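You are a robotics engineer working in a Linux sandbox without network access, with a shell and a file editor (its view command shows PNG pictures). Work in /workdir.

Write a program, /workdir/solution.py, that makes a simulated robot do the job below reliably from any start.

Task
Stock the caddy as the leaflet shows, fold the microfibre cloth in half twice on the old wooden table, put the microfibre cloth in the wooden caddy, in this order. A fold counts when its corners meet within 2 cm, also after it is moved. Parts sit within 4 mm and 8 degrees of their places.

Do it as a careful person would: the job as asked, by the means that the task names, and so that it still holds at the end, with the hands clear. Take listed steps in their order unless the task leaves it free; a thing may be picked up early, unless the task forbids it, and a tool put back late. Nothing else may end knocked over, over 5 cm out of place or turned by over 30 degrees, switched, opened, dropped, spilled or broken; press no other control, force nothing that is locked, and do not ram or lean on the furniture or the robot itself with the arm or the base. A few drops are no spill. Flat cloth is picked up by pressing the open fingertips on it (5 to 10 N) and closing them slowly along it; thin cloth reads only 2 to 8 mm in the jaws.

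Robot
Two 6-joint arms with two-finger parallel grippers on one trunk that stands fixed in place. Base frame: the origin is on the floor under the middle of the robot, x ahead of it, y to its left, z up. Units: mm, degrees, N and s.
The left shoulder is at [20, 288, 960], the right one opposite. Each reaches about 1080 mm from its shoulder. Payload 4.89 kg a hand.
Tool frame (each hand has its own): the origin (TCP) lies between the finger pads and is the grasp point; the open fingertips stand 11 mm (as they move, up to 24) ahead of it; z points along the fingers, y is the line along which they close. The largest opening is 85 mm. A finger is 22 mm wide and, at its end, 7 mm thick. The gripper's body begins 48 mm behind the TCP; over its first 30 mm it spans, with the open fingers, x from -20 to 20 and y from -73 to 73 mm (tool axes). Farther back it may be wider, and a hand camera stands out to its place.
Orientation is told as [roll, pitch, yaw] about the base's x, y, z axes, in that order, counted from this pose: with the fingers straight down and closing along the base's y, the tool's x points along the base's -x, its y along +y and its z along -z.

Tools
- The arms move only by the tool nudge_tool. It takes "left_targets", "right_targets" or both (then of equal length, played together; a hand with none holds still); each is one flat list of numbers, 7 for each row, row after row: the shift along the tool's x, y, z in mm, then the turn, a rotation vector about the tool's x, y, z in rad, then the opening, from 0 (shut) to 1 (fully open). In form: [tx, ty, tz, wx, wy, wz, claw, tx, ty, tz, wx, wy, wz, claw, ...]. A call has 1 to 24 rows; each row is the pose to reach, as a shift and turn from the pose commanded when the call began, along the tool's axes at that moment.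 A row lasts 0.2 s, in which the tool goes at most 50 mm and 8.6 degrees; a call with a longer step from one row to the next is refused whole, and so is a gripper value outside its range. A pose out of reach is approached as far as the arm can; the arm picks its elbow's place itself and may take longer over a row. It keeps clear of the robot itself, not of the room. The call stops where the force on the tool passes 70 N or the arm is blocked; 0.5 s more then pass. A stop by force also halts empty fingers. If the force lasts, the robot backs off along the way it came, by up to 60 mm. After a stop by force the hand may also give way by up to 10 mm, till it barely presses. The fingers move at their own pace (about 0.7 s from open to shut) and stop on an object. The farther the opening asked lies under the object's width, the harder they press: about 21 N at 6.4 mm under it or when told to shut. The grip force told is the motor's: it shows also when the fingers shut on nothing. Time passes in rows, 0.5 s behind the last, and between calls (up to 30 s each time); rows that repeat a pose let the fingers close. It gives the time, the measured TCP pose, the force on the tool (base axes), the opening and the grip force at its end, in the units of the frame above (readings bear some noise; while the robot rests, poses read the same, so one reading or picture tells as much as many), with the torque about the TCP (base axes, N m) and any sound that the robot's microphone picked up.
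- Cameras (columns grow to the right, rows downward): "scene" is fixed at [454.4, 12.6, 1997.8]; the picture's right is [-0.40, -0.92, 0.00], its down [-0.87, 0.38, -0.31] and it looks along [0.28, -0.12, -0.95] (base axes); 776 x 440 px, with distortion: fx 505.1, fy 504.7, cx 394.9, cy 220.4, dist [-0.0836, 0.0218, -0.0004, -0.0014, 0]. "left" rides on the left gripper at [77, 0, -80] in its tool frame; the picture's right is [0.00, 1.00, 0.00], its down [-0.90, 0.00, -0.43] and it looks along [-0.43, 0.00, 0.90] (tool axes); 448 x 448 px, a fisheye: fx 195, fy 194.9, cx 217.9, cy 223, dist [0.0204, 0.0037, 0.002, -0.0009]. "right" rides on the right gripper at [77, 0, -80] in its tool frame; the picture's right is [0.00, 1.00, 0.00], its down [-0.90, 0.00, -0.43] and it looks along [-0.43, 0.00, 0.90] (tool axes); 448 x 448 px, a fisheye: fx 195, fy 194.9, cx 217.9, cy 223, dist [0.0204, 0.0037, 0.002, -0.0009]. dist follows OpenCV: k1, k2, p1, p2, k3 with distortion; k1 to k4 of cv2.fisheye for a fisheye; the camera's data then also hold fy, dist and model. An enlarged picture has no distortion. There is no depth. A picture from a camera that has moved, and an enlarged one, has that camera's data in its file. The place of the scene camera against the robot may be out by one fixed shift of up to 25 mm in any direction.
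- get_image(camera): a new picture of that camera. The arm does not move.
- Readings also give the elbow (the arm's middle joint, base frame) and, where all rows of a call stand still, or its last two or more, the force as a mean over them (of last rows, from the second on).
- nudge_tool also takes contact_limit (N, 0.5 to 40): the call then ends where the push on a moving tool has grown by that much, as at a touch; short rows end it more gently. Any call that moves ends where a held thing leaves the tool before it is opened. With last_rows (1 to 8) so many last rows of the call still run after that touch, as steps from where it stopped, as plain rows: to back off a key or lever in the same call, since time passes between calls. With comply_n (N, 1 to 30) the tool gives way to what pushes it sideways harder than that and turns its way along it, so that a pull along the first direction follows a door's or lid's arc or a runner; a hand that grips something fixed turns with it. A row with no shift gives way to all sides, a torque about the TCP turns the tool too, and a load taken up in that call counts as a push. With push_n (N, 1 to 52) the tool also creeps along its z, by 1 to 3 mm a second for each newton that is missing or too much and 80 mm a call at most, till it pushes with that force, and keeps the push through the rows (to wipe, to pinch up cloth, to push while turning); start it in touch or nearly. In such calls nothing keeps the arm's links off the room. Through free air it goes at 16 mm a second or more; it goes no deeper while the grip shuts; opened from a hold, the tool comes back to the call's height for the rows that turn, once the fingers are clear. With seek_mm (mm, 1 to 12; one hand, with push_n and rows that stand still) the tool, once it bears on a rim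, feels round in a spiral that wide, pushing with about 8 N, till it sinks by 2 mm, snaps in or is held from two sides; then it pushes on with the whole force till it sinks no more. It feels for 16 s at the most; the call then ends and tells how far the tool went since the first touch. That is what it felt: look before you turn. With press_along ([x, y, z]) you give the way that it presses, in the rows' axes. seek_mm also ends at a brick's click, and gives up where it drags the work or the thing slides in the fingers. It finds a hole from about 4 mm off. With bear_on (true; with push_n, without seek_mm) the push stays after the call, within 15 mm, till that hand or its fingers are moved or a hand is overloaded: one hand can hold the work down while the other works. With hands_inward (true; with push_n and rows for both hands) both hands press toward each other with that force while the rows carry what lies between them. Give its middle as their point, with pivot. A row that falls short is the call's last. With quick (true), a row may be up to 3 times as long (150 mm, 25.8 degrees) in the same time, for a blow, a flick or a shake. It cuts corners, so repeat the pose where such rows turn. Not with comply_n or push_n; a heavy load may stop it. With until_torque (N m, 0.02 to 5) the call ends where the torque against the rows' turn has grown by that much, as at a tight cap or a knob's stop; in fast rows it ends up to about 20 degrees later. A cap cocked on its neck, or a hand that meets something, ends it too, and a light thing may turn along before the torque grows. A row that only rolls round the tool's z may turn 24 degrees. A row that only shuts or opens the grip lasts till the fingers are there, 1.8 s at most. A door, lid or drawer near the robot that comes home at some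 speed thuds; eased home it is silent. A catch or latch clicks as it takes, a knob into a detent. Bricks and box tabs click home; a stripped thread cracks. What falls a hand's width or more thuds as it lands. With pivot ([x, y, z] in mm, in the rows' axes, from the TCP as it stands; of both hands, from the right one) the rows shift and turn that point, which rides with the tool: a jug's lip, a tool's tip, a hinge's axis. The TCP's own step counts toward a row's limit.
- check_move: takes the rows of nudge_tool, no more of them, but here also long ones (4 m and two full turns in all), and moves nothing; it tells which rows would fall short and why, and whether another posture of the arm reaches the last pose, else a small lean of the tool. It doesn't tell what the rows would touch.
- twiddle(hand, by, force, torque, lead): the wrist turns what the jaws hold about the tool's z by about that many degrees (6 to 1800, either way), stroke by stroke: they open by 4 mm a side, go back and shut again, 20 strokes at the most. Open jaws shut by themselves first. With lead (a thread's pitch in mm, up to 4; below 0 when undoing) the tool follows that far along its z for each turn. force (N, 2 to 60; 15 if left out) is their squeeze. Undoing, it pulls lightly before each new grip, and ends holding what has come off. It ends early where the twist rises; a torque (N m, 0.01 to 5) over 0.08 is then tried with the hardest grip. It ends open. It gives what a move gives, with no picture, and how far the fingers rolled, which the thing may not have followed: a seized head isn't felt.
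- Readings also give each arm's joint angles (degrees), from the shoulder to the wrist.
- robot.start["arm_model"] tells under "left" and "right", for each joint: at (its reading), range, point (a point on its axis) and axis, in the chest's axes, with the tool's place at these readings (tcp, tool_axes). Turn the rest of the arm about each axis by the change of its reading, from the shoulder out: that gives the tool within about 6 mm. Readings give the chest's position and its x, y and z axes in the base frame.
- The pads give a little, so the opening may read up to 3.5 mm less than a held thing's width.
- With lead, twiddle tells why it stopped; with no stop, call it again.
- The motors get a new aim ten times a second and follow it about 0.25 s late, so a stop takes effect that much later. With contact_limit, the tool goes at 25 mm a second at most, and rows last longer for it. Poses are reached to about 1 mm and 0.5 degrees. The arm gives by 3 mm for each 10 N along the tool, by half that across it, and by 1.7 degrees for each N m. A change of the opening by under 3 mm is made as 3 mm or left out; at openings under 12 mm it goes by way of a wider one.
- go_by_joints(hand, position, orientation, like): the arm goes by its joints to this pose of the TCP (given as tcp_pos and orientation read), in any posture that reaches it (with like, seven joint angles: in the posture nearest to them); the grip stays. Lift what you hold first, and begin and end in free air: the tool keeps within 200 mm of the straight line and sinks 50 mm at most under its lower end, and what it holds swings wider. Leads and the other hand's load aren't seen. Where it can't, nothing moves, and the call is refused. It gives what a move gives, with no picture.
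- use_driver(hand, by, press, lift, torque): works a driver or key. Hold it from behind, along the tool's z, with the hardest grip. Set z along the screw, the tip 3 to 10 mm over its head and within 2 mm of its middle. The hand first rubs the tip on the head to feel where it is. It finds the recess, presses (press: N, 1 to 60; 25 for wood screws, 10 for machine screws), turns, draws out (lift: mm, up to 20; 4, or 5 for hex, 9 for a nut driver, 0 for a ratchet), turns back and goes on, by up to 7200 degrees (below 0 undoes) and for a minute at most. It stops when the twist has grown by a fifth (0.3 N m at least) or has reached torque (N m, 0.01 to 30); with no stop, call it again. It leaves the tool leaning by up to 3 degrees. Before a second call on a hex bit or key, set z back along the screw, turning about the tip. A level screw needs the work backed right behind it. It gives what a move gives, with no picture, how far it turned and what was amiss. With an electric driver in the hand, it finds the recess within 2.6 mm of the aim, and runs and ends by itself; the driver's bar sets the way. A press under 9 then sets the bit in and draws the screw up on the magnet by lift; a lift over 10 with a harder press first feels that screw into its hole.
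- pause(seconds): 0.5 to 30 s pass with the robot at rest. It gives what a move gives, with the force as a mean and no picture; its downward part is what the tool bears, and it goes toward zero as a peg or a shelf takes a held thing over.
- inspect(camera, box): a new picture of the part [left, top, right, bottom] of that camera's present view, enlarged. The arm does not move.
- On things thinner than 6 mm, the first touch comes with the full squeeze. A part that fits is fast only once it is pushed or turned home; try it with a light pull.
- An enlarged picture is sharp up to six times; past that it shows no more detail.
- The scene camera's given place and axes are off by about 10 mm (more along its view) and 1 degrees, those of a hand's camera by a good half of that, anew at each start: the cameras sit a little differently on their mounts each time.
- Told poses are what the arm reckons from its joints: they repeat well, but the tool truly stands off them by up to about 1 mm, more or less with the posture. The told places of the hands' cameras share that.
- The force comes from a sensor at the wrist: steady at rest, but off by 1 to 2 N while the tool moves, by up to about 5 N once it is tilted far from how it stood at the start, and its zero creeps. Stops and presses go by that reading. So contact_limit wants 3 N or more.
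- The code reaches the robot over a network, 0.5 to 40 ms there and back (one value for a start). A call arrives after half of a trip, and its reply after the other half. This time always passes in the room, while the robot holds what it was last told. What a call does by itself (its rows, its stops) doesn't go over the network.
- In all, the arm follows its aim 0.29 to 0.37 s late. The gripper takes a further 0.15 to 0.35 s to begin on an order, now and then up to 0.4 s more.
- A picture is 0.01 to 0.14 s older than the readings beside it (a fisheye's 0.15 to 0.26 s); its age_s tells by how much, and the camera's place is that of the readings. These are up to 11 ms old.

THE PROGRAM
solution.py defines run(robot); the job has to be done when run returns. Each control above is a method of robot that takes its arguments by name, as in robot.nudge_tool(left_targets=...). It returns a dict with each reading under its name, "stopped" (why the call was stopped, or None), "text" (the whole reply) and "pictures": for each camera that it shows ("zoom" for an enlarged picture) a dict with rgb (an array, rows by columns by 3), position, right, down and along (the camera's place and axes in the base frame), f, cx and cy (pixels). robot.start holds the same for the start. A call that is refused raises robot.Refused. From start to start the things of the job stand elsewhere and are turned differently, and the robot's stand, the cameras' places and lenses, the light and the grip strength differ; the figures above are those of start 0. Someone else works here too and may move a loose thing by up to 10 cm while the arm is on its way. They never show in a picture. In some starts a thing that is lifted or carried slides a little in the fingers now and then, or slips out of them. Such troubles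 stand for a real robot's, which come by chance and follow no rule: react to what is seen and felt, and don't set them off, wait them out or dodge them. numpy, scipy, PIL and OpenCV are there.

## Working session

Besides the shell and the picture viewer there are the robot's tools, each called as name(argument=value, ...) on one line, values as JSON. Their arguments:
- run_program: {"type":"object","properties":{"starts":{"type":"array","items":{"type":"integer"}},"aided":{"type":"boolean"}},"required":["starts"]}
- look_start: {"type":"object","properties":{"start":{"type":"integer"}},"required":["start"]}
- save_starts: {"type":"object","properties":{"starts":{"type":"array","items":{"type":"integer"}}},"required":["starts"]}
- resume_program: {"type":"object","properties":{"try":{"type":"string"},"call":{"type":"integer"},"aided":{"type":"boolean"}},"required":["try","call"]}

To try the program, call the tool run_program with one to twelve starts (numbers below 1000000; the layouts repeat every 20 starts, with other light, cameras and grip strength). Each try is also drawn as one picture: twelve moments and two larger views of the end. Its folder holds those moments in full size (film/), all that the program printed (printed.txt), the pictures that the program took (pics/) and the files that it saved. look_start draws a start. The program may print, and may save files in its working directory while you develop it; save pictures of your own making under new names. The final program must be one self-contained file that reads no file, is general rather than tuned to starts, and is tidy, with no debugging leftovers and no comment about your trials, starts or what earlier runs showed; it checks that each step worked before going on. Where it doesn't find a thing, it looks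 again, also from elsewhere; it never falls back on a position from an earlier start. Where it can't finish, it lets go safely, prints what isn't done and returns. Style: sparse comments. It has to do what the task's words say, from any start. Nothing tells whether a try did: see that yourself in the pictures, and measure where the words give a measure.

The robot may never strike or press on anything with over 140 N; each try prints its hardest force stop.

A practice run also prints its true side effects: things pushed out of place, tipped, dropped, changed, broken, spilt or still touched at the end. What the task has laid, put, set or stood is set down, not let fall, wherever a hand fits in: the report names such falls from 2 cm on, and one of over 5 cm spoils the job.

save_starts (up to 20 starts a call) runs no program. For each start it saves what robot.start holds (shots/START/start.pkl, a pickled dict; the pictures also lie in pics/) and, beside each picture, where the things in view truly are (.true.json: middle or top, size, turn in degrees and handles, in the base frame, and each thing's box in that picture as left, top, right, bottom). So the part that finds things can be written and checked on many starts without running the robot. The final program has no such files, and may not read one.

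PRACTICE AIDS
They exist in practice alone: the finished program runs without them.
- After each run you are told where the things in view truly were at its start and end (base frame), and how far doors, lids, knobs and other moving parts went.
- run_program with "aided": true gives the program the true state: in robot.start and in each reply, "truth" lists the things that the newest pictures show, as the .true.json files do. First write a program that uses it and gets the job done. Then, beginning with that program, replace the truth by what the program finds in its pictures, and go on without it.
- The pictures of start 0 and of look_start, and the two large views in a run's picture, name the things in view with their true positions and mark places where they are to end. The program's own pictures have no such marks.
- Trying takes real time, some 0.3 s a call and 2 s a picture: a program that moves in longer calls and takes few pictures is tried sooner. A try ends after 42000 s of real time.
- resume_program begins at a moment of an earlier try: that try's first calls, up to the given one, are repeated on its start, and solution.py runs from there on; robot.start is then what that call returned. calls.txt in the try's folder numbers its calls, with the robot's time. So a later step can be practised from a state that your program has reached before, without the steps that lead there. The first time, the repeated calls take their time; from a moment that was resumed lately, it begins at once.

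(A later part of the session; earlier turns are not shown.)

```bash
cd /workdir && cat dev/stock.py dev/body.py
```

```text
NOISE = np.array([[0.8], [0.012]])


def in_hand(kind, pitch, depth):
    """An item in the tool's frame, gripped at an angle to its axis with the fingertips that far past it."""
    R = tool(0, pitch)
    p = kind.hold[0] * UP - (tips(kind.hold[1]) - depth) * R[:, 2]
    return Thing(kind, -p @ R, UP @ R)


def best_pose(held, thing, gap, points, dislike, least=2.5):
    """The hand's best pose for having the held item where the thing is: score, position and rotation."""
    best = -100.0, None, None
    shut, lowest = held.kind.hold[1], thing.cloud()[:, 2].min()
    for angle in np.arange(0, 360, 7.5):
        R = thing.frame @ turn(angle) @ held.frame.T
        p = thing.foot - R @ held.foot
        if R[2, 2] > -0.46 or abs(R[2, 1]) > 0.3:
            continue
        if not all(reachable('right', q, R) for q in (p, at(p, ABOVE_ALL + max(underhang(R, shut), p[2] - lowest)))):
            continue
        room, cost = 16.0, dislike(p, R) + 15 * abs(R[2, 1])
        for lift, width in ((0, shut + gap), (0, shut), (25, shut + gap), (55, shut + gap), (90, shut + gap)):
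            if room - cost > best[0]:
                room = min(room, clearance(p + lift * UP, R, width, points))
        if room > least and room - cost > best[0]:
            best = room - cost, p, R
    return best


class Stocker:
    """Puts the items in their holes with the right hand."""

    def __init__(self, bench):
        self.bench, self.body = bench, bench.body
        self.held = self.bias = None
        self.failed = []

    def pose(self):
        return self.body.pos('right'), self.body.rot('right')

    def carried(self):
        return [self.held.moved(*self.pose())] if self.held else []

    def move(self, *stops, **options):
        """Moves through the stops and tells whether it got there; a lost item ends the attempt."""
        stopped = self.body.go(*({'right': stop} for stop in stops), **options)
        lost = 'left the tool' in (stopped or '')
        if self.held and (lost or self.body.width('right') < 0.4 * self.held.kind.hold[1]):
            self.held = None
            raise Retry('it slipped from the fingers')
        return not stopped

    def travel(self, p, R, claw=None):
        """Goes toward the place above a pose; with an item, low and slowly, and a part of a long way at a time."""
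        bench, start = self.bench, self.pose()
        shape = hand_cloud(max(self.body.width('right'), 85 * (claw or 0)))
        points, ground = bench.obstacles(), lambda P: np.full(P.shape[:-1], ABOVE_ALL - LIFT)
        if self.held:
            shape = np.vstack([shape, self.held.cloud()])
            points, ground = np.vstack([points, bench.caddy.cloud()]), bench.caddy.ground
        for margin in (8, 4, 0) if self.held else (24, 12, 8, 4, 0):
            stops = route(start, (p, R), shape, points, ground, margin, bench.edge + 40)
            if stops:
                break
        else:
            raise Retry('no clear way')
        note('travel', margin, len(stops), np.array([s[0] for s in stops[::6] + stops[-1:]]).round().astype(int).tolist())
        if self.held:
            self.move(*self.first_leg(stops), hold=2, contact_limit=5)
        elif margin < 24:
            self.move(*[(*stop, claw) for stop in stops], step=12, hold=2)
        else:
            self.move(*[(*stop, claw) for stop in stops], hold=2)

    def first_leg(self, stops):
        """The stops up to the next look. An item that has slid down must be seen before it meets higher ground."""
        ground = [self.bench.caddy.ground(self.held.moved(*stop).cloud()).max() for stop in stops]
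        steps = [i for i in range(4, min(len(stops), 24)) if ground[i] > ground[i - 1]]
        return stops[:min(steps, default=18 if len(stops) > 24 else 24)]

    def goals(self, kind):
        """Where an item may be put: in its hole, else stood or laid in the compartment to be gripped anew."""
        caddy = self.bench.caddy
        back = -caddy.frame[:, 0]
        lying = caddy.point(-55, 0, FLOOR + kind.hold[1] / 2) - back * kind.parts[-1][1] / 2
        return [caddy.seated(kind), Thing(kind, caddy.point(-65, 0, FLOOR)), Thing(kind, lying, back)]

    def plan_placing(self, held, goal, now):
        bench, kind = self.bench, held.kind
        rim = at(goal.foot, RIM) + kind.hole[2] * ring(12)

        def dislike(p, R):
            seen = self.body.view_from(p + (RIM + 7 - FLOOR) * UP, R, kind.hold[1]).sees(rim, bench.things(kind))
            return 8 * (1 - seen.mean()) + 0.02 * way('right', p, now, p, R)[2]

        return best_pose(held, goal, 8, np.vstack([bench.obstacles(kind), bench.caddy.cloud()]), dislike,
                         -1 if self.held else 2.5)

    def plan_grip(self, thing):
        """The best grip of an item: how it will lie in the hand, the hand's pose, its opening and the goal it suits."""
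        kind, now = thing.kind, self.pose()[1]
        points = np.vstack([self.bench.obstacles(kind), self.bench.caddy.cloud()])

        def dislike(p, R):
            again = sum(np.linalg.norm(rotvec(R.T @ other)) < 0.6 for other in self.failed)
            return 8 * again + 0.02 * way('right', p, now, p, R)[2]

        if thing.stands:
            grips = [(pitch, 10, max(0.35 * pitch, -0.2 * pitch)) for pitch in (0, -12, 12, -24, 24, -34, 34)]
        else:
            grips = [(side * pitch, depth, -0.6 * depth) for side in (-1, 1) for depth in (10, 5, 1)
                     for pitch in (30, 38, 45, 52, 60, 75, 90, 105, 120, 135, 150)]
        best = -np.inf, None
        for gap, least in ((16, 2.5), (8, 0.5)):
            for pitch, depth, cost in grips:
                held = in_hand(kind, pitch, depth)
                score, p, R = best_pose(held, thing, gap, points, dislike, least)
                for i, goal in enumerate(self.goals(kind)):
                    further = np.linalg.norm(goal.middle - thing.middle) > 25 or goal.axis @ thing.axis < 0.9
                    if p is not None and further and score - cost - 25 * i + 16 > best[0]:
                        placing, q, _ = self.plan_placing(held, goal, R)
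                        if q is not None and score - cost - 25 * i + placing > best[0]:
                            best = score - cost - 25 * i + placing, (held, p, R, (kind.hold[1] + gap) / 85, i)
            note('plan', gap, best[0], best[1] and (best[1][4], round(np.degrees(np.arccos(min(1, -best[1][2][2, 2]))))))
            if best[1]:
                return best[1]
        raise Retry('no grip within reach')

    def search(self, kind, near):
        """Looks for an item from more and more places."""
        bench, views = self.bench, []
        bench.forget(kind)
        x, y = np.clip(near[:2], [540, -420], [800, 100])
        for eye, yaw in (((x - 50, y, 1090), 0), ((x, y - 110, 1090), 70), ((x, y + 110, 1090), -70),
                         ((560, -400, 1130), 0), ((820, -380, 1120), 0), ((700, 130, 1150), 0),
                         ((690, -150, 1170), 120)):
            views.append(self.body.look_from(eye, tool(yaw)))
            bench.follow_caddy(views[-1])
            if len(views) > 1 and bench.locate(views[-3:], kind, (x, y), 450, 0.34, False):
                return bench.follow_things(views[-1], kind)
        raise Retry('it is nowhere to be seen')

    def sight(self, kind):
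        """Looks at an item from close by; tells whether all is where it was thought to be."""
        bench, view = self.bench, self.body.look()
        thing, places = bench.loose[kind], bench.places()
        bench.follow_caddy(view)
        seen = any(bench.locate([view], kind, thing.middle, span, least, thing.stands)
                   for span, least in ((15, 0.22), (130, 0.33)))
        if not seen or kind in bench.filled:
            raise Retry('it is not where it was')
        bench.follow_things(view, kind)
        return not bench.changed(places)

    def approach(self, kind):
        """Brings the open hand just over an item; returns the pose to grip it in and the goal that this is good for."""
        bench = self.bench
        for _ in range(5):
            held, p, R, claw, goal = self.plan_grip(bench.loose[kind])
            self.travel(p, R, claw)
            over = bench.loose[kind].cloud()[:, 2].max() + 8 + tips(85 * claw)
            if self.sight(kind) and self.move((at(p, over),), contact_limit=4) and self.sight(kind):
                p = p + at(bench.loose[kind].middle - held.moved(p, R).middle, 0)
                self.move((at(p, over),), hold=1)
                return p, goal
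            self.rise()
        raise Retry('it does not keep still')

    def pick(self, kind):
        """Grips an item; returns which goal it is to go to."""
        bench, body = self.bench, self.body
        p, goal = self.approach(kind)
        if not self.move((p,), contact_limit=4) and body.pos('right')[2] > p[2] + 4:
            raise Retry('the fingers met something')
        body.still({'right': [0] * 4})
        note('grip', body.width('right'), body.read['right_finger_force'], body.read['right_contact_force'])
        if abs(body.width('right') - kind.hold[1] + 2) > 6:
            raise Retry('the grip missed')
        thing = bench.loose.pop(kind)
        p, R = self.pose()
        seen = thing.moved(-p @ R, R.T)
        self.held, self.bias = Thing(kind, seen.foot * [1, 0, 1], seen.axis * [1, 0, 1]), np.zeros((2, 3))
        if thing.stands:
            change, rating = self.look_at_held()
            note('reference', rating, change[0], np.degrees(change[1]))
            if rating > 0.35 and np.linalg.norm(change[0]) < 6:
                self.bias = change
        if bench.caddy.ground(thing.middle) == RIM:
            self.move((p + 45 * UP,), step=10)
        return goal

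    def look_at_held(self):
        """How far the held item's foot and axis seem to have moved in the fingers, and a rating."""
        held, thing = self.held, self.carried()[0]
        view = self.body.look(np.vstack([thing.cloud(), thing.foot - 55 * thing.axis]))
        before = Thing(held.kind, *[held.foot, held.axis] + self.bias)
        now, rating = held_thing(view, before, [self.bench.caddy, *self.bench.things()])
        return np.array([now.foot - before.foot, now.axis - before.axis]), rating

    def aim(self, goal):
        """Looks at the caddy and at the held item; returns the hand's pose that brings the item to its goal."""
        bench, kind = self.bench, self.held.kind
        view = self.body.look()
        found = bench.follow_caddy(view, self.carried())
        bench.follow_things(view, held=self.carried())
        foot = self.carried()[0].foot
        if foot[2] > RIM + 12 or bench.caddy.ground(foot) < RIM:
            change, rating = self.look_at_held()
            slid, swung = (change - np.clip(change, -NOISE, NOISE)) * [1, 0, 1] * (rating > 0.35)
            self.held = Thing(kind, self.held.foot + slid, self.held.axis + swung)
            note('held', rating, change[0], np.degrees(change[1]), thing=self.carried()[0])
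        return found, *self.plan_placing(self.held, self.goals(kind)[goal], self.pose()[1])[1:]

    def place(self, goal):
        """Brings the held item to its goal and lets go of it there."""
        bench, body, kind = self.bench, self.body, self.held.kind
        found, (_, p, R) = False, self.plan_placing(self.held, self.goals(kind)[goal], self.pose()[1])
        for _ in range(18):
            here = self.pose()[0]
            if p is None and goal == 2:
                raise Retry('there is no room for the hand')
            if p is None:
                goal += 1
            elif max(way('right', *self.pose(), at(p, here[2]), R)[1:]) > 9:
                self.travel(p, R)
            elif not found:
                self.move((at(here, min(here[2] + 30, p[2] + 130)),), step=10, hold=2)
            elif self.lower(p, R, goal == 0):
                break
            found, p, R = self.aim(goal)
        else:
            raise Retry('it would not go in')
        thing, self.held = self.carried()[0], None
        self.set_down()
        if goal == 0 and thing.foot[2] < FLOOR + 5:
            bench.filled.append(kind)
        else:
            view = body.look()
            bench.follow_caddy(view, [thing])
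            bench.locate([view], kind, thing.middle, 15, 0.22, thing.stands)

    def lower(self, p, R, hole):
        """Lowers the held item till it touches; tells whether it is down."""
        body = self.body
        self.move((at(p, body.pos('right')[2]), R), hold=2)
        self.move((p - 6 * UP,), contact_limit=4)
        note('lower', body.pos('right')[2] - p[2], body.read['right_contact_force'])
        if hole and 8 < body.pos('right')[2] - p[2] < 34:
            self.move((p - 2 * UP,), step=2, contact_limit=10)
            note('again', body.pos('right') - p, body.read['right_contact_force'])
        if hole and 17 < body.pos('right')[2] - p[2] < 34:
            body.still({'right': [0, 0]}, push_n=8, seek_mm=5, press_along=(-UP @ R).tolist())
            note('seek', body.pos('right') - p, body.read['right_contact_force'])
        if body.pos('right')[2] < p[2] + 17:
            return True
        self.move((body.pos('right') + 25 * UP,), step=10, hold=2)
        return False

    def rise(self):
        p, R = self.pose()
        self.move((at(p, max(p[2], ABOVE_ALL + underhang(R, 0))),), step=25)

    def set_down(self):
        """Lowers what the hand still holds till it bears on something, lets go and rises."""
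        if self.held:
            self.held = None
            self.move((self.body.pos('right') - 200 * UP,), contact_limit=4)
        self.body.still({'right': [min(1, (self.body.width('right') + 10) / 85)] * 5})
        self.rise()

    def check(self):
        """Looks at the stocked caddy from two sides and sees to any item that isn't in its hole."""
        bench, deck = self.bench, self.bench.caddy.point(100, 0, 1060)
        views = []
        for offset, yaw, pitch in (([-130, -60, 0], 20, -20), ([-20, -130, 0], 85, -20)):
            views.append(self.body.look_from(deck + offset, tool(yaw, pitch)))
            bench.follow_caddy(views[-1])
        for kind in KINDS:
            if not bench.locate(views, kind, bench.caddy.seated(kind).foot, 10, 0.2):
                bench.forget(kind)
            self.stock(kind)

    def stock(self, kind):
        bench, trouble, self.failed = self.bench, None, []
        near = bench.caddy.top + [0, -200, 0]
        for _ in range(8):
            try:
                if kind not in bench.loose and kind not in bench.filled:
                    self.search(kind, near)
                if kind in bench.filled:
                    return
                self.place(self.pick(kind))
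            except Retry as error:
                note('RETRY', kind.name, error)
                trouble, near = error, self.body.pos('right')
                self.failed.append(self.pose()[1])
                self.set_down()
                bench.forget(kind)
        raise Failed(trouble)


PARK = (420, 520, 1080), tool(), 1


class Body:
    """The two arms and the right hand's camera."""

    def __init__(self, robot):
        self.robot = robot
        self.read = dict(robot.start)
        self.claw = {h: min(1.0, self.width(h) / 85) for h in HANDS}
        self.fix = np.zeros(6)
        pic, p, R = robot.start['pictures']['right'], self.pos('right'), self.rot('right')
        self.lens = dict(pic, **{k: R.T @ pic[k] for k in ('right', 'down', 'along')},
                         position=R.T @ (pic['position'] - p))

    def pos(self, h):
        return np.array(self.read[h + '_tcp_pos'], float)

    def rot(self, h):
        roll, pitch, yaw = self.read[h + '_orientation']
        return tool(yaw, pitch, roll)

    def width(self, h):
        return self.read[h + '_gripper_width']

    def nudge(self, **args):
        """Returns why the call ended early, or None."""
        reply = self.robot.nudge_tool(**args)
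        self.read.update(reply)
        return reply['stopped'] or next((key for key in reply if 'out of reach' in key), None)

    def play(self, paths, **options):
        """paths: for each hand a list of (position, rotation, opening)."""
        bases = {h: (self.pos(h), self.rot(h)) for h in paths}
        for i in range(0, len(next(iter(paths.values()))), 24):
            args = {}
            for h, path in paths.items():
                (p0, R0), rows = bases[h], path[i:i + 24]
                args[h + '_targets'] = [float(v) for p, R, claw in rows
                                        for v in (*(p - p0) @ R0, *rotvec(R0.T @ R), np.clip(claw, 0, 1))]
                bases[h], self.claw[h] = rows[-1][:2], rows[-1][2]
            stopped = self.nudge(**args, **options)
            if stopped:
                return stopped
        return None

    def go(self, *stops, step=42.0, hold=0, **options):
        """Each stop gives (position, rotation, opening) for the hands that move; what is None or left out stays."""
        paths = {h: [(self.pos(h), self.rot(h), self.claw[h])] for h in stops[0]}
        for stop in stops:
            ways, count = {}, 1
            for h, path in paths.items():
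                p, R, claw = (old if new is None else new for old, new in zip(path[-1], (*stop[h], None, None)))
                pose, length, angle = way(h, *path[-1][:2], p, R)
                ways[h] = pose, claw
                count = max(count, int(np.ceil(max(length / step, angle / 7.8))))
            for h, (pose, claw) in ways.items():
                paths[h] += [(*pose(t), claw) for t in np.arange(1, count + 1) / count]
        return self.play({h: path[1:] + path[-1:] * hold for h, path in paths.items()}, **options)

    def still(self, claws, **options):
        for h, rows in claws.items():
            self.claw[h] = rows[-1]
        return self.nudge(**{h + '_targets': [float(v) for claw in rows for v in (0, 0, 0, 0, 0, 0, claw)]
                             for h, rows in claws.items()}, **options)

    def view_from(self, p, R, width):
        """What the right hand's camera would cover with the hand at this pose."""
        pic = dict(self.lens, **{k: R @ self.lens[k] for k in ('right', 'down', 'along')},
                   position=p + R @ self.lens['position'])
        return View(pic, self.fix, (p, R, width))

    def left_hand(self):
        return Boxes(self.pos('left'), self.rot('left'), hand_boxes(self.width('left')))

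    def look(self, points=None):
        """A picture from the right hand, enlarged round the points where the lens allows."""
        hand = self.pos('right'), self.rot('right'), self.width('right')
        if points is not None:
            view = self.view_from(*hand)
            uv = view.project(points)
            middle, half = (uv.min(0) + uv.max(0)) / 2, max(np.ptp(uv, axis=0).max() / 2 + 8, 45)
            if half < 125 and np.linalg.norm(np.abs(middle - view.c) + half) < 215:
                box = [float(v) for v in (*(middle - half), *(middle + half))]
                return View(self.robot.inspect(camera='right', box=box)['pictures']['zoom'], self.fix, hand)
        return View(self.robot.get_image(camera='right')['pictures']['right'], self.fix, hand)

    def look_from(self, eye, R):
        p = np.array(eye, float) - R @ self.lens['position']
        while not reachable('right', p, R, 15) and p[0] > 450:
            p -= 15 * unit(at(p - BASES['right'], 0))
        return self.look_with(p, R)

    def look_with(self, p, R):
        """A picture with the open hand at a pose; where the straight way falls short, it goes nearer the arm's base."""
        if self.go({'right': (p, R, 1)}, hold=2) and np.linalg.norm(p - self.pos('right')) > 30:
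            here = self.pos('right')
            nearer = at(here + 150 * unit(at(BASES['right'] - here, 0)), max(here[2], 980))
            self.go({'right': (nearer,)})
            self.go({'right': (None, R)}, {'right': (p, R, 1)}, hold=2)
        return self.look()
```

```bash
cd /workdir && sed -n '1,140p' runs/048_start374/notes.txt | cut -c1-230 | sed -n '55,140p'; ls runs/048_start374 runs/048_start374/pics | head -20
```

```text
 61   141 travel 24 15 [[852, -118, 909], [706, -260, 909], [586, -404, 909], [586, -440, 909]]
 63   146 caddy 0.62 [ 733.  -182.     2.6  781. ] err [ 1.   1.  -0.4]
 63   146 locate cleaner can 1 15 0.68 [ 585.8 -440.2  806. ] tilt 0.00 err [ 1.8 -0.2  0. ] 0
 65   148 caddy 0.53 [ 733.  -183.     2.6  781. ] err [ 1.  -0.  -0.4]
 65   148 locate cleaner can 1 15 0.70 [ 585.7 -440.8  806. ] tilt 0.00 err [ 1.7 -0.8  0. ] 0
 68   155 grip 37.20 22.00 [0.0, 0.7, -0.2]
 69   155 reference 0.77 [ 0.9  1.1 -0.8] [-0.8  0.1  0. ]
 69   155 travel 8 41 [[587, -441, 858], [611, -405, 858], [659, -357, 858], [707, -321, 858], [755, -309, 888], [795, -261, 888], [803, -213, 888], [809, -179, 888]]
 71   165 caddy 0.97 [ 733.4 -182.3    2.6  781. ] err [ 1.4  0.7 -0.4]
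 71   165 locate oil bottle 1 130 0.71 [ 839.4 -402.6  801. ] tilt 0.00 err [ 4.4 -1.6  0. ] 0
 72   165 held 0.76 [-0.4  0.3  0. ] [ 0.1  0.1 -0. ] [ 698.5 -321.6  826.1] tilt 0.10 err [ 0.5 -0.6  0.1] 0
 72   165 travel 8 30 [[698, -321, 858], [746, -317, 858], [794, -305, 888], [794, -257, 888], [802, -209, 888], [809, -179, 888]]
 74   172 caddy 0.99 [ 733.3 -182.1    2.6  781. ] err [ 1.3  0.9 -0.4]
 75   172 held 0.79 [-0.5  0.4 -0.2] [ 0.1  0.  -0. ] [ 794.5 -304.9  855.4] tilt 0.10 err [0.5 0.1 0.4] 0
 75   172 travel 8 18 [[794, -305, 888], [794, -257, 888], [802, -209, 888], [809, -178, 888]]
 77   179 caddy 0.94 [ 733.5 -182.5    2.7  781. ] err [ 1.5  0.5 -0.3]
 77   179 locate torch 1 130 0.85 [1035.1 -315.2  808.8] tilt 0.00 err [ 9.1 -5.2 -0.2] 0
 78   179 held 0.75 [-0.3  0.6  0.3] [0. 0. 0.] [ 809.4 -179.4  856.9] tilt 0.10 err [ 0.4 -0.4 -0.1] 0
 80   184 lower 0.00 [0.3, 0.1, 0.1]
 82   187 plan 16 25.36 (0, 0)
 82   187 travel 24 11 [[810, -178, 911], [834, -319, 911], [839, -403, 911]]
 84   192 caddy 0.99 [ 733.1 -182.5    2.7  781. ] err [ 1.1  0.5 -0.3]
 84   192 locate oil bottle 1 15 0.66 [ 837.3 -400.6  801. ] tilt 0.00 err [2.3 0.4 0. ] 0
 86   194 caddy 0.95 [ 732.9 -182.4    2.7  781. ] err [ 0.9  0.6 -0.3]
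 86   194 locate oil bottle 1 15 0.71 [ 837. -401.  801.] tilt 0.00 err [ 2. -0.  0.] 0
 89   200 grip 29.60 21.60 [0.4, 0.1, 0.5]
 90   200 reference 0.77 [ 0.3  1.2 -1. ] [-1.5  0.4  0. ]
 90   200 travel 8 26 [[837, -401, 835], [833, -397, 835], [805, -361, 835], [805, -313, 864], [805, -265, 865], [805, -255, 865]]
 91   207    TRUTH moved yellow oil bottle [837.0, -401.0, 801.0] [825.0, -384.0, 801.0] 0
 93   212 caddy 0.85 [ 733.5 -181.9    2.6  781. ] err [ 1.5  1.1 -0.4]
 94   212 held 0.70 [-2.6 -0.9 19. ] [ 0.9 -0.9 -0. ] [ 806.8 -303.9  830.9] tilt 0.20 err [0.8 1.1 1.9] 0
 94   212 travel 8 8 [[805, -305, 882], [804, -261, 883], [804, -256, 883]]
 96   217 caddy 0.88 [ 733.4 -181.8    2.6  781. ] err [ 1.4  1.2 -0.4]
 97   217 held 0.71 [-0.9 -0.9  1.4] [ 0.5 -0.9 -0. ] [ 806.2 -254.5  850.7] tilt 0.20 err [1.2 1.5 1.7] 0
 99   222 lower 1.50 [0.4, 0.7, 1.4]
101   225 plan 16 23.99 (0, 24)
101   225 travel 24 13 [[804, -256, 911], [924, -317, 913], [1030, -317, 914], [1030, -317, 914]]
103   230 caddy 0.00 [ 732.3 -182.3    2.6  781. ] err [ 0.3  0.7 -0.4]
103   230 locate torch 1 15 0.81 [1029.8 -307.5  808.8] tilt 0.00 err [ 3.8  2.5 -0.2] 0
104   231 plan 16 24.76 (0, 24)
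104   231 travel 24 2 [[1031, -317, 914], [1025, -310, 914]]
106   233 caddy 0.42 [ 732.5 -182.1    2.7  781. ] err [ 0.5  0.9 -0.3]
106   233 locate torch 1 15 0.79 [1030.2 -307.5  808.8] tilt 0.00 err [ 4.2  2.5 -0.2] 0
108   236 caddy 0.00 [ 732.4 -182.3    2.6  781. ] err [ 0.4  0.7 -0.4]
108   236 locate torch 1 15 0.78 [1030.9 -307.1  808.8] tilt 0.00 err [ 4.9  2.9 -0.2] 0
111   242 grip 30.40 22.00 [-0.1, 1.8, -0.4]
112   242 reference 0.78 [ 2.8 -0.9 -4. ] [-1.7  0.6  0.8]
112   242 travel 8 25 [[1026, -309, 881], [984, -269, 881], [936, -221, 881], [888, -193, 911], [872, -179, 911], [872, -179, 911]]
114   252 caddy 0.83 [ 733.2 -182.1    2.5  781. ] err [ 1.2  0.9 -0.5]
115   252 held 0.73 [-1.3 -4.1 22.2] [ 5.4  2.  -2.2] [ 919.8 -190.1  838.8] tilt 5.20 err [ 2.8  4.9 -0.2] 6
115   252 travel 8 7 [[913, -196, 930], [869, -177, 931], [869, -177, 931]]
117   257 caddy 0.97 [ 733.4 -181.7    2.6  781. ] err [ 1.4  1.3 -0.4]
118   257 held 0.79 [-1.1 -3.8  1.1] [ 0.6  1.9 -0.2] [ 871.5 -175.2  858.1] tilt 0.30 err [ 2.5  4.8 -0.9] 3
120   260 lower 23.21 [0.6, 1.0, -0.9]
121   262 again [ 0.5  0.  23.1] [1.0, 0.9, -0.4]
122   279 seek [ 0.3  5.5 22.6] [-1.1, 0.2, 6.8]
124   280 caddy 0.97 [ 733.2 -182.     2.6  781. ] err [ 1.2  1.  -0.4]
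125   280 held 0.70 [ 5.5  0.6 -2.3] [-3.1 -0.5  1.3] [ 869.1 -170.3  857.6] tilt 2.60 err [ 4.1  3.7 -2.4] 4
127   284 lower 21.92 [0.8, 1.2, 0.3]
128   286 again [ 0.4  0.4 21.9] [0.9, 1.5, 0.7]
129   303 seek [ 5.1  1.  20.8] [-1.4, 4.4, 7.5]
131   304 caddy 0.96 [ 733.1 -182.1    2.6  781. ] err [ 1.1  0.9 -0.4]
132   304 held 0.69 [ 6.8  2.  -4.9] [-4.3 -1.3  2. ] [ 873.4 -176.3  857.6] tilt 4.00 err [ 4.4  2.7 -1.4] 5
134   308 lower 22.89 [0.3, 2.0, -0.2]
135   309 again [ 0.3 -0.  22.9] [-0.4, 2.1, 0.3]
136   326 seek [ 4.1  3.4 21.5] [-0.9, 3.5, 5.8]
138   328 caddy 0.96 [ 733.2 -182.1    2.6  781. ] err [1.2 0.9 0.6]
139   328 held 0.69 [ 5.1  1.1 -5.7] [-3.1 -0.8  1.7] [ 872.1 -174.4  858.9] tilt 2.70 err [ 4.1  2.6 -0.1] 4
141   332 lower 24.16 [0.6, 1.7, 0.6]
142   333 again [ 0.2  0.  24.3] [0.2, 1.7, 0.2]
143   350 seek [ 3.3  4.6 23.5] [0.9, 1.5, 7.0]
145   352 caddy 0.95 [ 733.  -181.9    2.5  781. ] err [1.  1.1 0.5]
146   352 held 0.73 [ 6.6  2.  -4.5] [-4.4 -0.9  2.8] [ 872.7 -171.7  859.2] tilt 4.00 err [ 4.7  3.3 -0.8] 5
146   352 travel 8 3 [[870, -173, 927], [864, -179, 927]]
148   354 caddy 0.96 [ 732.8 -182.     2.6  781. ] err [0.8 1.  0.6]
149   354 held 0.80 [ 0.8  1.7 -0.5] [-0.5 -1.   0.3] [ 871.  -175.2  859.6] tilt 0.20 err [5.  2.8 0.6] 1
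151   357 lower 24.23 [0.0, 1.9, -0.3]
152   359 again [ 0.1  0.5 24.2] [0.2, 1.9, 0.9]
153   376 seek [ 2.8  5.2 23.7] [-1.8, 2.3, 7.0]
155   378 caddy 0.97 [ 733.  -181.9    2.5  781. ] err [1.  1.1 0.5]
156   378 held 0.71 [ 5.2  1.  -4.8] [-3.5 -0.6  2.5] [ 871.2 -170.5  859.9] tilt 3.30 err [ 5.2  3.5 -0.1] 4
158   381 lower 24.57 [0.1, 2.1, -0.3]
159   383 again [ 0.3 -0.  24.5] [0.0, 2.0, 0.3]
160   400 seek [ 1.7  4.5 24.1] [-1.9, 3.1, 6.9]
162   402 caddy 0.96 [ 733.1 -181.9    2.5  781. ] err [1.1 1.1 0.5]
163   402 held 0.69 [ 4.3  1.2 -4.8] [-2.9 -0.7  2.4] [ 871.3 -172.3  861.2] tilt 2.80 err [4.3 2.7 1.2] 3
runs/048_start374:
calls.txt
film
film.png
log.pkl
notes.txt
pics
printed.txt
solution.py

runs/048_start374/pics:
000_left.json
000_left.png
000_right.json
000_right.png
000_scene.json
000_scene.png
004_right.json
004_right.png
006_right.json
```

```bash
cd /workdir && cat dev/items.py dev/bench.py
```

```text
SIDEWAYS = grid(np.arange(-8, 9, 2), np.arange(-8, 9, 2), [0]).reshape(-1, 3)
STANDING, LYING, LEANING = np.array([[9, 9, 0, 0, 0], [5, 0, 5, 0, 6], [5, 3, 5, 6, 6]])


def upright(axis):
    """A frame whose z is the axis."""
    x = unit(np.cross([0.0, 1.0, 0.0] if abs(axis[2]) > 0.8 else UP, axis))
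    return np.c_[x, np.cross(axis, x), axis]


class Thing:
    """One of the round items, by the middle of its foot and its axis."""

    def __init__(self, kind, foot, axis=UP):
        self.kind, self.foot, self.axis = kind, np.array(foot, float), unit(axis)
        self.frame = upright(self.axis)
        self.length = kind.parts[-1][1]
        self.radius = max(part[2] for part in kind.parts)
        self.middle = self.foot + self.axis * self.length / 2
        self.stands = self.axis[2] > 0.96

    def moved(self, p, R):
        return Thing(self.kind, p + R @ self.foot, R @ self.axis)

    def cloud(self):
        P = [[0, 0, z] + r * ring(int(r) + 6) for a, b, r, _ in self.kind.parts
             for z in np.linspace(a, b, int((b - a) / 9) + 2)]
        P += [[0, 0, z] + r * ring(int(r) + 1) for z in (0, self.length) for r in (0, self.kind.parts[-1][2] / 2)]
        return self.foot + np.vstack(P) @ self.frame.T

    def blocks(self, eye, P, grow=0.0, reach=1.0):
        """Which lines of sight from the eye to the points pass through it."""
        o, d = (eye - self.foot) @ self.frame, (P - eye) @ self.frame
        dz = np.where(np.abs(d[..., 2]) < 1e-6, 1e-6, d[..., 2])
        closest = -(d[..., :2] @ o[:2]) / np.maximum((d[..., :2] ** 2).sum(-1), 1e-9)
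        hit = np.zeros(P.shape[:-1], bool)
        for a, b, r, _ in self.kind.parts:
            ta, tb = (a - grow - o[2]) / dz, (b + grow - o[2]) / dz
            lo, hi = np.maximum(np.minimum(ta, tb), 0), np.minimum(np.maximum(ta, tb), reach)
            t = np.clip(closest, lo, hi)[..., None]
            hit |= (lo < hi) & (np.linalg.norm(o[:2] + t * d[..., :2], axis=-1) < r + grow)
        return hit

    def outline(self, view, things=()):
        """Points and tangents, in its own frame, of its contour and of the borders between its colours."""
        eye = (view.eye - self.foot) @ self.frame
        P, T, border = [], [], []
        parts = self.kind.parts
        for i, (a, b, r, colour) in enumerate(parts):
            n = ring(int(3 * r) + 4)
            for z, other in ((a, parts[max(i - 1, 0)][3]), (b, colour)):
                P.append([0, 0, z] + r * n)
                T.append(np.cross(UP, n))
                border += [other != colour] * len(n)
            if np.hypot(*eye[:2]) > r + 1:
                angle = np.degrees(np.arccos(r / np.hypot(*eye[:2])))
                count = max(0, int((b - a) / 2.5))
                for side in (-1, 1):
                    edge = r * turn(heading(eye) + side * angle)[:, 0]
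                    P.append(edge + np.linspace(a, b, count + 2)[1:-1, None] * UP)
                    T.append(np.tile(UP, (count, 1)))
                    border += [False] * count
        P, T = np.vstack(P), np.vstack(T)
        W = self.foot + P @ self.frame.T
        ok = np.where(border, ~self.blocks(view.eye, W, -0.1), ~self.blocks(view.eye, W, -0.1, 9.0))
        ok &= view.sees(W, things)
        return P[ok], T[ok]

    def skin(self):
        """Points, normals, areas and colours of its surface, in its own frame."""
        P, N, area, colours = [], [], [], []
        parts = self.kind.parts
        for a, b, r, colour in parts:
            count = int((b - a) / 10) + 1
            for z in np.linspace(a, b, 2 * count + 1)[1::2]:
                P.append([0, 0, z] + 0.9 * r * ring(8))
                N.append(ring(8))
                area += [(b - a) / count * r * np.pi / 4] * 8
                colours += [colour] * 8
        for (_, _, r, colour), z, side in ((parts[0], 0, -1), (parts[-1], self.length, 1)):
            P.append([0, 0, z] + 0.75 * r * ring(8))
            N.append(np.tile(side * UP, (8, 1)))
            area += [r * r * np.pi / 8] * 8
            colours += [colour] * 8
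        return np.vstack(P), np.vstack(N), np.array(area), colours


def fit_thing(view, thing, slack, things=(), reaches=(3, 2, 1.2)):
    """Refines a thing's pose from its edges. slack: how far it may shift and tilt along its own axes."""
    def place(q):
        q = q * slack
        return thing.foot + thing.frame @ q[:3], thing.frame @ Rot.from_rotvec([q[3] / 60, q[4] / 60, 0]).as_matrix()

    def outline(q):
        o, R = place(q)
        now = Thing(thing.kind, o, R[:, 2])
        return [v @ now.frame.T @ R for v in now.outline(view, things)]

    o, R = place(track(view, np.zeros(5), outline, place, reaches, lambda q: np.repeat(0.4 * q, 12)))
    return Thing(thing.kind, o, R[:, 2])


def colour_match(views, kind, feet, axis, things=()):
    """How well the pictures' colours fit the item at each of these feet, from 0 to 1."""
    model = Thing(kind, np.zeros(3), axis)
    P, N, area, colours = model.skin()
    level = np.round(2 * P[:, 2] / model.length).astype(int)
    P, N, ends, colours = P @ model.frame.T, N @ model.frame.T, N[:, 2] != 0, np.array(colours)
    spine = feet[:, None] + np.outer([0.1, 0.5, 0.9], axis) * model.length
    groups = [(name, end, (colours == name) & (ends == end))
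              for name in set(colours) - {'any'} for end in (False, True)]
    hits, shown, weights = np.zeros((3, len(groups), len(feet)))
    around, count = np.zeros((2, len(feet)))
    for view in views:
        line = view.eye - spine[:, 1]
        size = (view.f[0] / np.linalg.norm(line, axis=1)) ** 2
        seen, line = view.sees(spine, things), unit(line)
        weight = np.maximum(line @ N.T - 0.25, 0) * area * size[:, None]
        for i, (name, end, group) in enumerate(groups):
            w = weight[:, group] * seen[:, level[group]]
            glare = 0.25 * (end and name in HUES)
            if name in HUES and abs(axis[2]) < 0.5:
                glare = np.maximum(glare, 0.65 * view.shows('burnt', feet[:, None] + P[group]))
            hits[i] += (w * np.maximum(view.shows(name, feet[:, None] + P[group]), glare)).sum(1)
            shown[i] += w.sum(1)
            weights[i] += weight[:, group].sum(1) + 0.03 * (not end) * area[group].sum() * size
        side = unit(np.cross(axis, line) + 1e-6)[:, None] * (model.radius + 7)
        out = view.shows(kind.parts[0][3], np.concatenate([spine + side, spine - side], 1))
        around += (out * np.tile(seen, 2)).mean(1)
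        count += seen.mean(1)
    share = np.sqrt(weights) / np.maximum(np.sqrt(weights).sum(0), 1e-6)
    match = np.exp((share * np.log(0.02 + (hits + 0.01 * weights) / (shown + 0.05 * weights + 1e-6))).sum(0))
    return match * (1 - 0.6 * around / np.maximum(count, 1e-6)) * ramp(count, 0.3, 0.9)


def edge_match(view, thing, things=()):
    P, T = thing.outline(view, things)
    return view.support(thing.foot + P @ thing.frame.T, T @ thing.frame.T).mean() if len(P) > 15 else 0.0


def settle(views, thing, shifts, things):
    """Tries small shifts of a guess against colours and edges: rating, thing and the picture that shows it best."""
    outlines = [thing.outline(view, things) for view in views]
    i = np.argmax([len(P) * v.f[0] / np.linalg.norm(v.eye - thing.middle) for v, (P, _) in zip(views, outlines)])
    view, (P, T) = views[i], outlines[i]
    if len(P) < 15:
        return 0.0, thing, view
    edges = view.contrast(thing.foot + P @ thing.frame.T, T @ thing.frame.T, shifts)
    rating = edges * np.sqrt(colour_match(views, thing.kind, thing.foot + shifts, thing.axis, things))
    return rating.max(), Thing(thing.kind, thing.foot + shifts[rating.argmax()], thing.axis), view


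def best_thing(views, kind, guesses, things, keep=10):
    """The best of the guesses, a list of (feet, axis), fitted to the pictures, and its rating from 0 to 1."""
    ranked = []
    for feet, axis in guesses:
        match = colour_match(views, kind, feet, axis, things) if len(feet) else np.zeros(1)
        for _ in range(8):
            i = match.argmax()
            if match[i] > 0.15:
                ranked.append((match[i], Thing(kind, feet[i], axis)))
                match = match * (np.linalg.norm(feet - feet[i], axis=1) > 14)
    ranked.sort(key=lambda r: -r[0])
    ranked = sorted((settle(views, thing, SIDEWAYS, things) for _, thing in ranked[:keep]), key=lambda r: -r[0])
    best = None, 0.0
    for rough, thing, view in ranked[:3]:
        if rough > 0.75 * ranked[0][0]:
            rise = abs(thing.axis[2])
            thing = fit_thing(view, thing, STANDING if rise > 0.9 else LYING if rise < 0.1 else LEANING, things)
            colours = colour_match(views, kind, thing.foot[None], thing.axis, things)[0]
            best = max(best, (thing, colours * edge_match(view, thing, things)), key=lambda b: b[1])
    return best


def fallen(kind, spots, ground):
    """Guesses for an item that lies, leans or stands on its head with its middle over one of the spots."""
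    length = kind.parts[-1][1]
    along, radii = np.array([(z - length / 2, r) for a, b, r, _ in kind.parts for z in (a, (a + b) / 2, b)]).T
    guesses = [(spots + length * UP, -UP)] if length < 70 else []
    for yaw, rise in grid(np.arange(0, 360, 15), [-18, 0, 18]).reshape(-1, 2):
        axis = turn(yaw) @ turn(rise, [0, -1, 0])[:, 0]
        under = ground(spots[:, None] + np.outer(along, axis))
        middles = np.c_[spots[:, :2], (under + radii - along * axis[2]).max(1)]
        guesses.append((middles[(rise == 0) | (rise * (under[:, -1] - under[:, 0]) > 0)] - axis * length / 2, axis))
    return guesses


def held_thing(view, held, things):
    """Where the held item lies in the tool's frame now, and a rating: it may have slid or swung in the fingers."""
    p, R, _ = view.hand
    kind = held.kind
    grip = held.foot - held.axis * (held.foot[2] - 14) / held.axis[2] if held.axis[2] < -0.7 else held.middle
    best = held, 0.0
    for swings, sides in (([-5, -2.5, 0, 2.5, 5], [0]), (np.arange(-40, 41, 5), np.arange(-12, 13, 3))):
        guesses = [held.moved(p, R)]
        for swing in swings:
            S = turn(swing, [0, 1, 0])
            thing = held.moved(grip - S @ grip, S)
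            slides = grid(np.arange(kind.hold[0] - held.length - 8, 7), sides).reshape(-1, 2)
            slides = slides @ [thing.axis, np.cross([0, 1, 0], thing.axis)] @ R.T
            guesses.append(settle([view], thing.moved(p, R), slides, things)[:2])
        for thing in guesses[:1] + [g[1] for g in sorted(guesses[1:], key=lambda g: -g[0])[:3]]:
            for slack in ([1, 1, 1, 0, 0], [1, 1, 1, 0.6, 0.6]):
                thing = fit_thing(view, thing, np.array(slack), things, (2, 1.2))
                colours = colour_match([view], kind, thing.foot[None], thing.axis, things)[0]
                now = thing.moved(-p @ R, R.T)
                rating = edge_match(view, thing, things) * np.sqrt(colours)
                rating -= min(0.12, 1.2 * np.linalg.norm(now.axis - held.axis))
                best = max(best, (now, rating), key=lambda b: b[1])
        if best[1] > 0.5:
            break
    return best


class Bench:
    """What stands where on the table, kept up to date from the pictures."""

    def __init__(self, body):
        self.body = body
        self.loose, self.filled = {}, []
        self.caddy = self.leaflet = self.edge = None

    def things(self, but=None):
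        return [t for t in [*self.loose.values(), *map(self.caddy.seated, self.filled)] if t.kind is not but]

    def obstacles(self, but=None):
        return np.vstack([self.leaflet] + [t.cloud() for t in self.things(but)])

    def places(self):
        return {None: self.caddy.top, **{t.kind: t.middle for t in self.things()}}

    def changed(self, places):
        return any(kind not in places or np.linalg.norm(p - places[kind]) > 7 for kind, p in self.places().items())

    def survey(self):
        """Finds the caddy, learns from it how the camera truly sits, and then finds the rest."""
        body = self.body
        body.go({'left': PARK})
        for eye in ((690, -250, 1170), (640, -90, 1170), (760, -300, 1150), (600, -200, 1120)):
            body.fix = np.zeros(6)
            views = [body.look_from(eye, tool())]
            pose, rating = find_caddy(views[0], eye, 300, loose=True)
            if rating < 0.4:
                continue
            for dx, dy, z, yaw, pitch in ((60, -170, 1050, 0, 0), (40, -80, 1070, 80, 0), (-10, -40, 1040, 140, -15),
                                          (40, 60, 1040, -80, 0), (-90, 100, 1110, 10, -25)):
                views.append(body.look_from((pose[0] + dx, pose[1] + dy, z), tool(yaw, pitch)))
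            poses = [find_caddy(view, pose, 30, height=pose[3], loose=True)[0] for view in views]
            body.fix, pose, agree = calibrate(views, poses)
            self.caddy = Caddy(pose)
            foot, yaw, seen = find_leaflet([views[0], views[-1]], at(pose, TABLE))
            self.leaflet = leaflet_cloud(foot, yaw)
            self.edge, sharp = find_edge(views, self.caddy)
            note('survey', body.fix / MOUNT, pose, agree, seen, sharp)
            if agree > 0.7 and abs(pose[3] - RIM) < 4 and seen > 0.25 and sharp > 0.35:
                for kind in KINDS:
                    self.locate(views, kind, at(pose, 0) + [60, -120, 0], 380, 0.2)
                return
        raise Failed('the caddy, the leaflet and the table could not be made out')

    def locate(self, views, kind, near, span, least, stood=True):
        """Looks for an item within span of a point, in any posture, and notes where it is."""
        others, seat = [self.caddy, *self.things(kind)], self.caddy.seated(kind)
        steps = np.arange(-span, span + 1, 5)
        spots = grid(near[0] + steps, near[1] + steps, [0]).reshape(-1, 3)
        spots = spots[spots[:, 0] > self.edge]
        spots[:, 2] = self.caddy.ground(spots)
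        marks = spots[:, None] + grid([-12, 0, 12], [-12, 0, 12], [12, 35]).reshape(-1, 3)
        hint = np.mean([(view.shows(kind.parts[0][3], marks) * view.inside(view.project(marks))).max(1)
                        for view in views], 0)
        spots = spots[(hint > 0.3) | (apart(spots, near) < 20)]
        guesses = [(spots[apart(spots, seat.foot) > 7], UP), (seat.foot[None], UP)]
        thing, rating = best_thing(views, kind, guesses, others)
        if rating < (least if stood else 0.65):
            guesses = fallen(kind, spots[np.round(spots[:, :2].sum(1) / 5) % 2 == 0], self.caddy.ground)
            other, better = best_thing(views, kind, guesses, others, keep=40)
            note('fallen', better)
            if better > max(rating + 0.05, 0.3):
                thing, rating = other, better
        note('locate', kind.name, len(views), span, rating, thing=thing)
        if rating < least:
            return False
        self.forget(kind)
        if thing.stands and apart(thing.foot, seat.foot) < 7:
            self.filled.append(kind)
        else:
            self.loose[kind] = thing
        return True

    def forget(self, kind):
        self.loose.pop(kind, None)
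        self.filled = [other for other in self.filled if other is not kind]

    def follow_caddy(self, view, held=()):
        """Finds the caddy anew, in case it was moved; tells whether the picture shows it."""
        things = [*self.loose.values(), *held]
        pose, rating = fit_caddy(view, self.caddy.pose, self.filled, [*self.things(), *held])
        least = 0.6
        if rating < 0.8:
            other = find_caddy(view, pose, 130, self.filled, things, pose[3])[0]
            other, better = fit_caddy(view, other, self.filled, things + [*map(Caddy(other).seated, self.filled)])
            if better > max(rating + 0.12, 0.66):
                pose, rating = other, better
            elif apart(other, pose) < 2 and apart(pose, self.caddy.pose) < 2:
                least = 0.45
        note('caddy', rating, caddy=pose)
        if rating > least:
            self.caddy = Caddy(pose)
        return rating > least

    def follow_things(self, view, but=None, held=()):
        """Looks for the loose items near the hand that are no longer where they were."""
        for kind, thing in list(self.loose.items()):
            others = [self.caddy, *self.things(kind), *held]
            spine = thing.foot + np.outer([0.1, 0.5, 0.9], thing.axis) * thing.length
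            if kind is not but and np.linalg.norm(thing.middle - view.eye) < 380 and view.sees(spine, others).all():
                match = colour_match([view], kind, thing.foot[None], thing.axis, others)[0]
                if match * edge_match(view, thing, others) < 0.2:
                    self.locate([view], kind, thing.middle, 130, 0.42)
```

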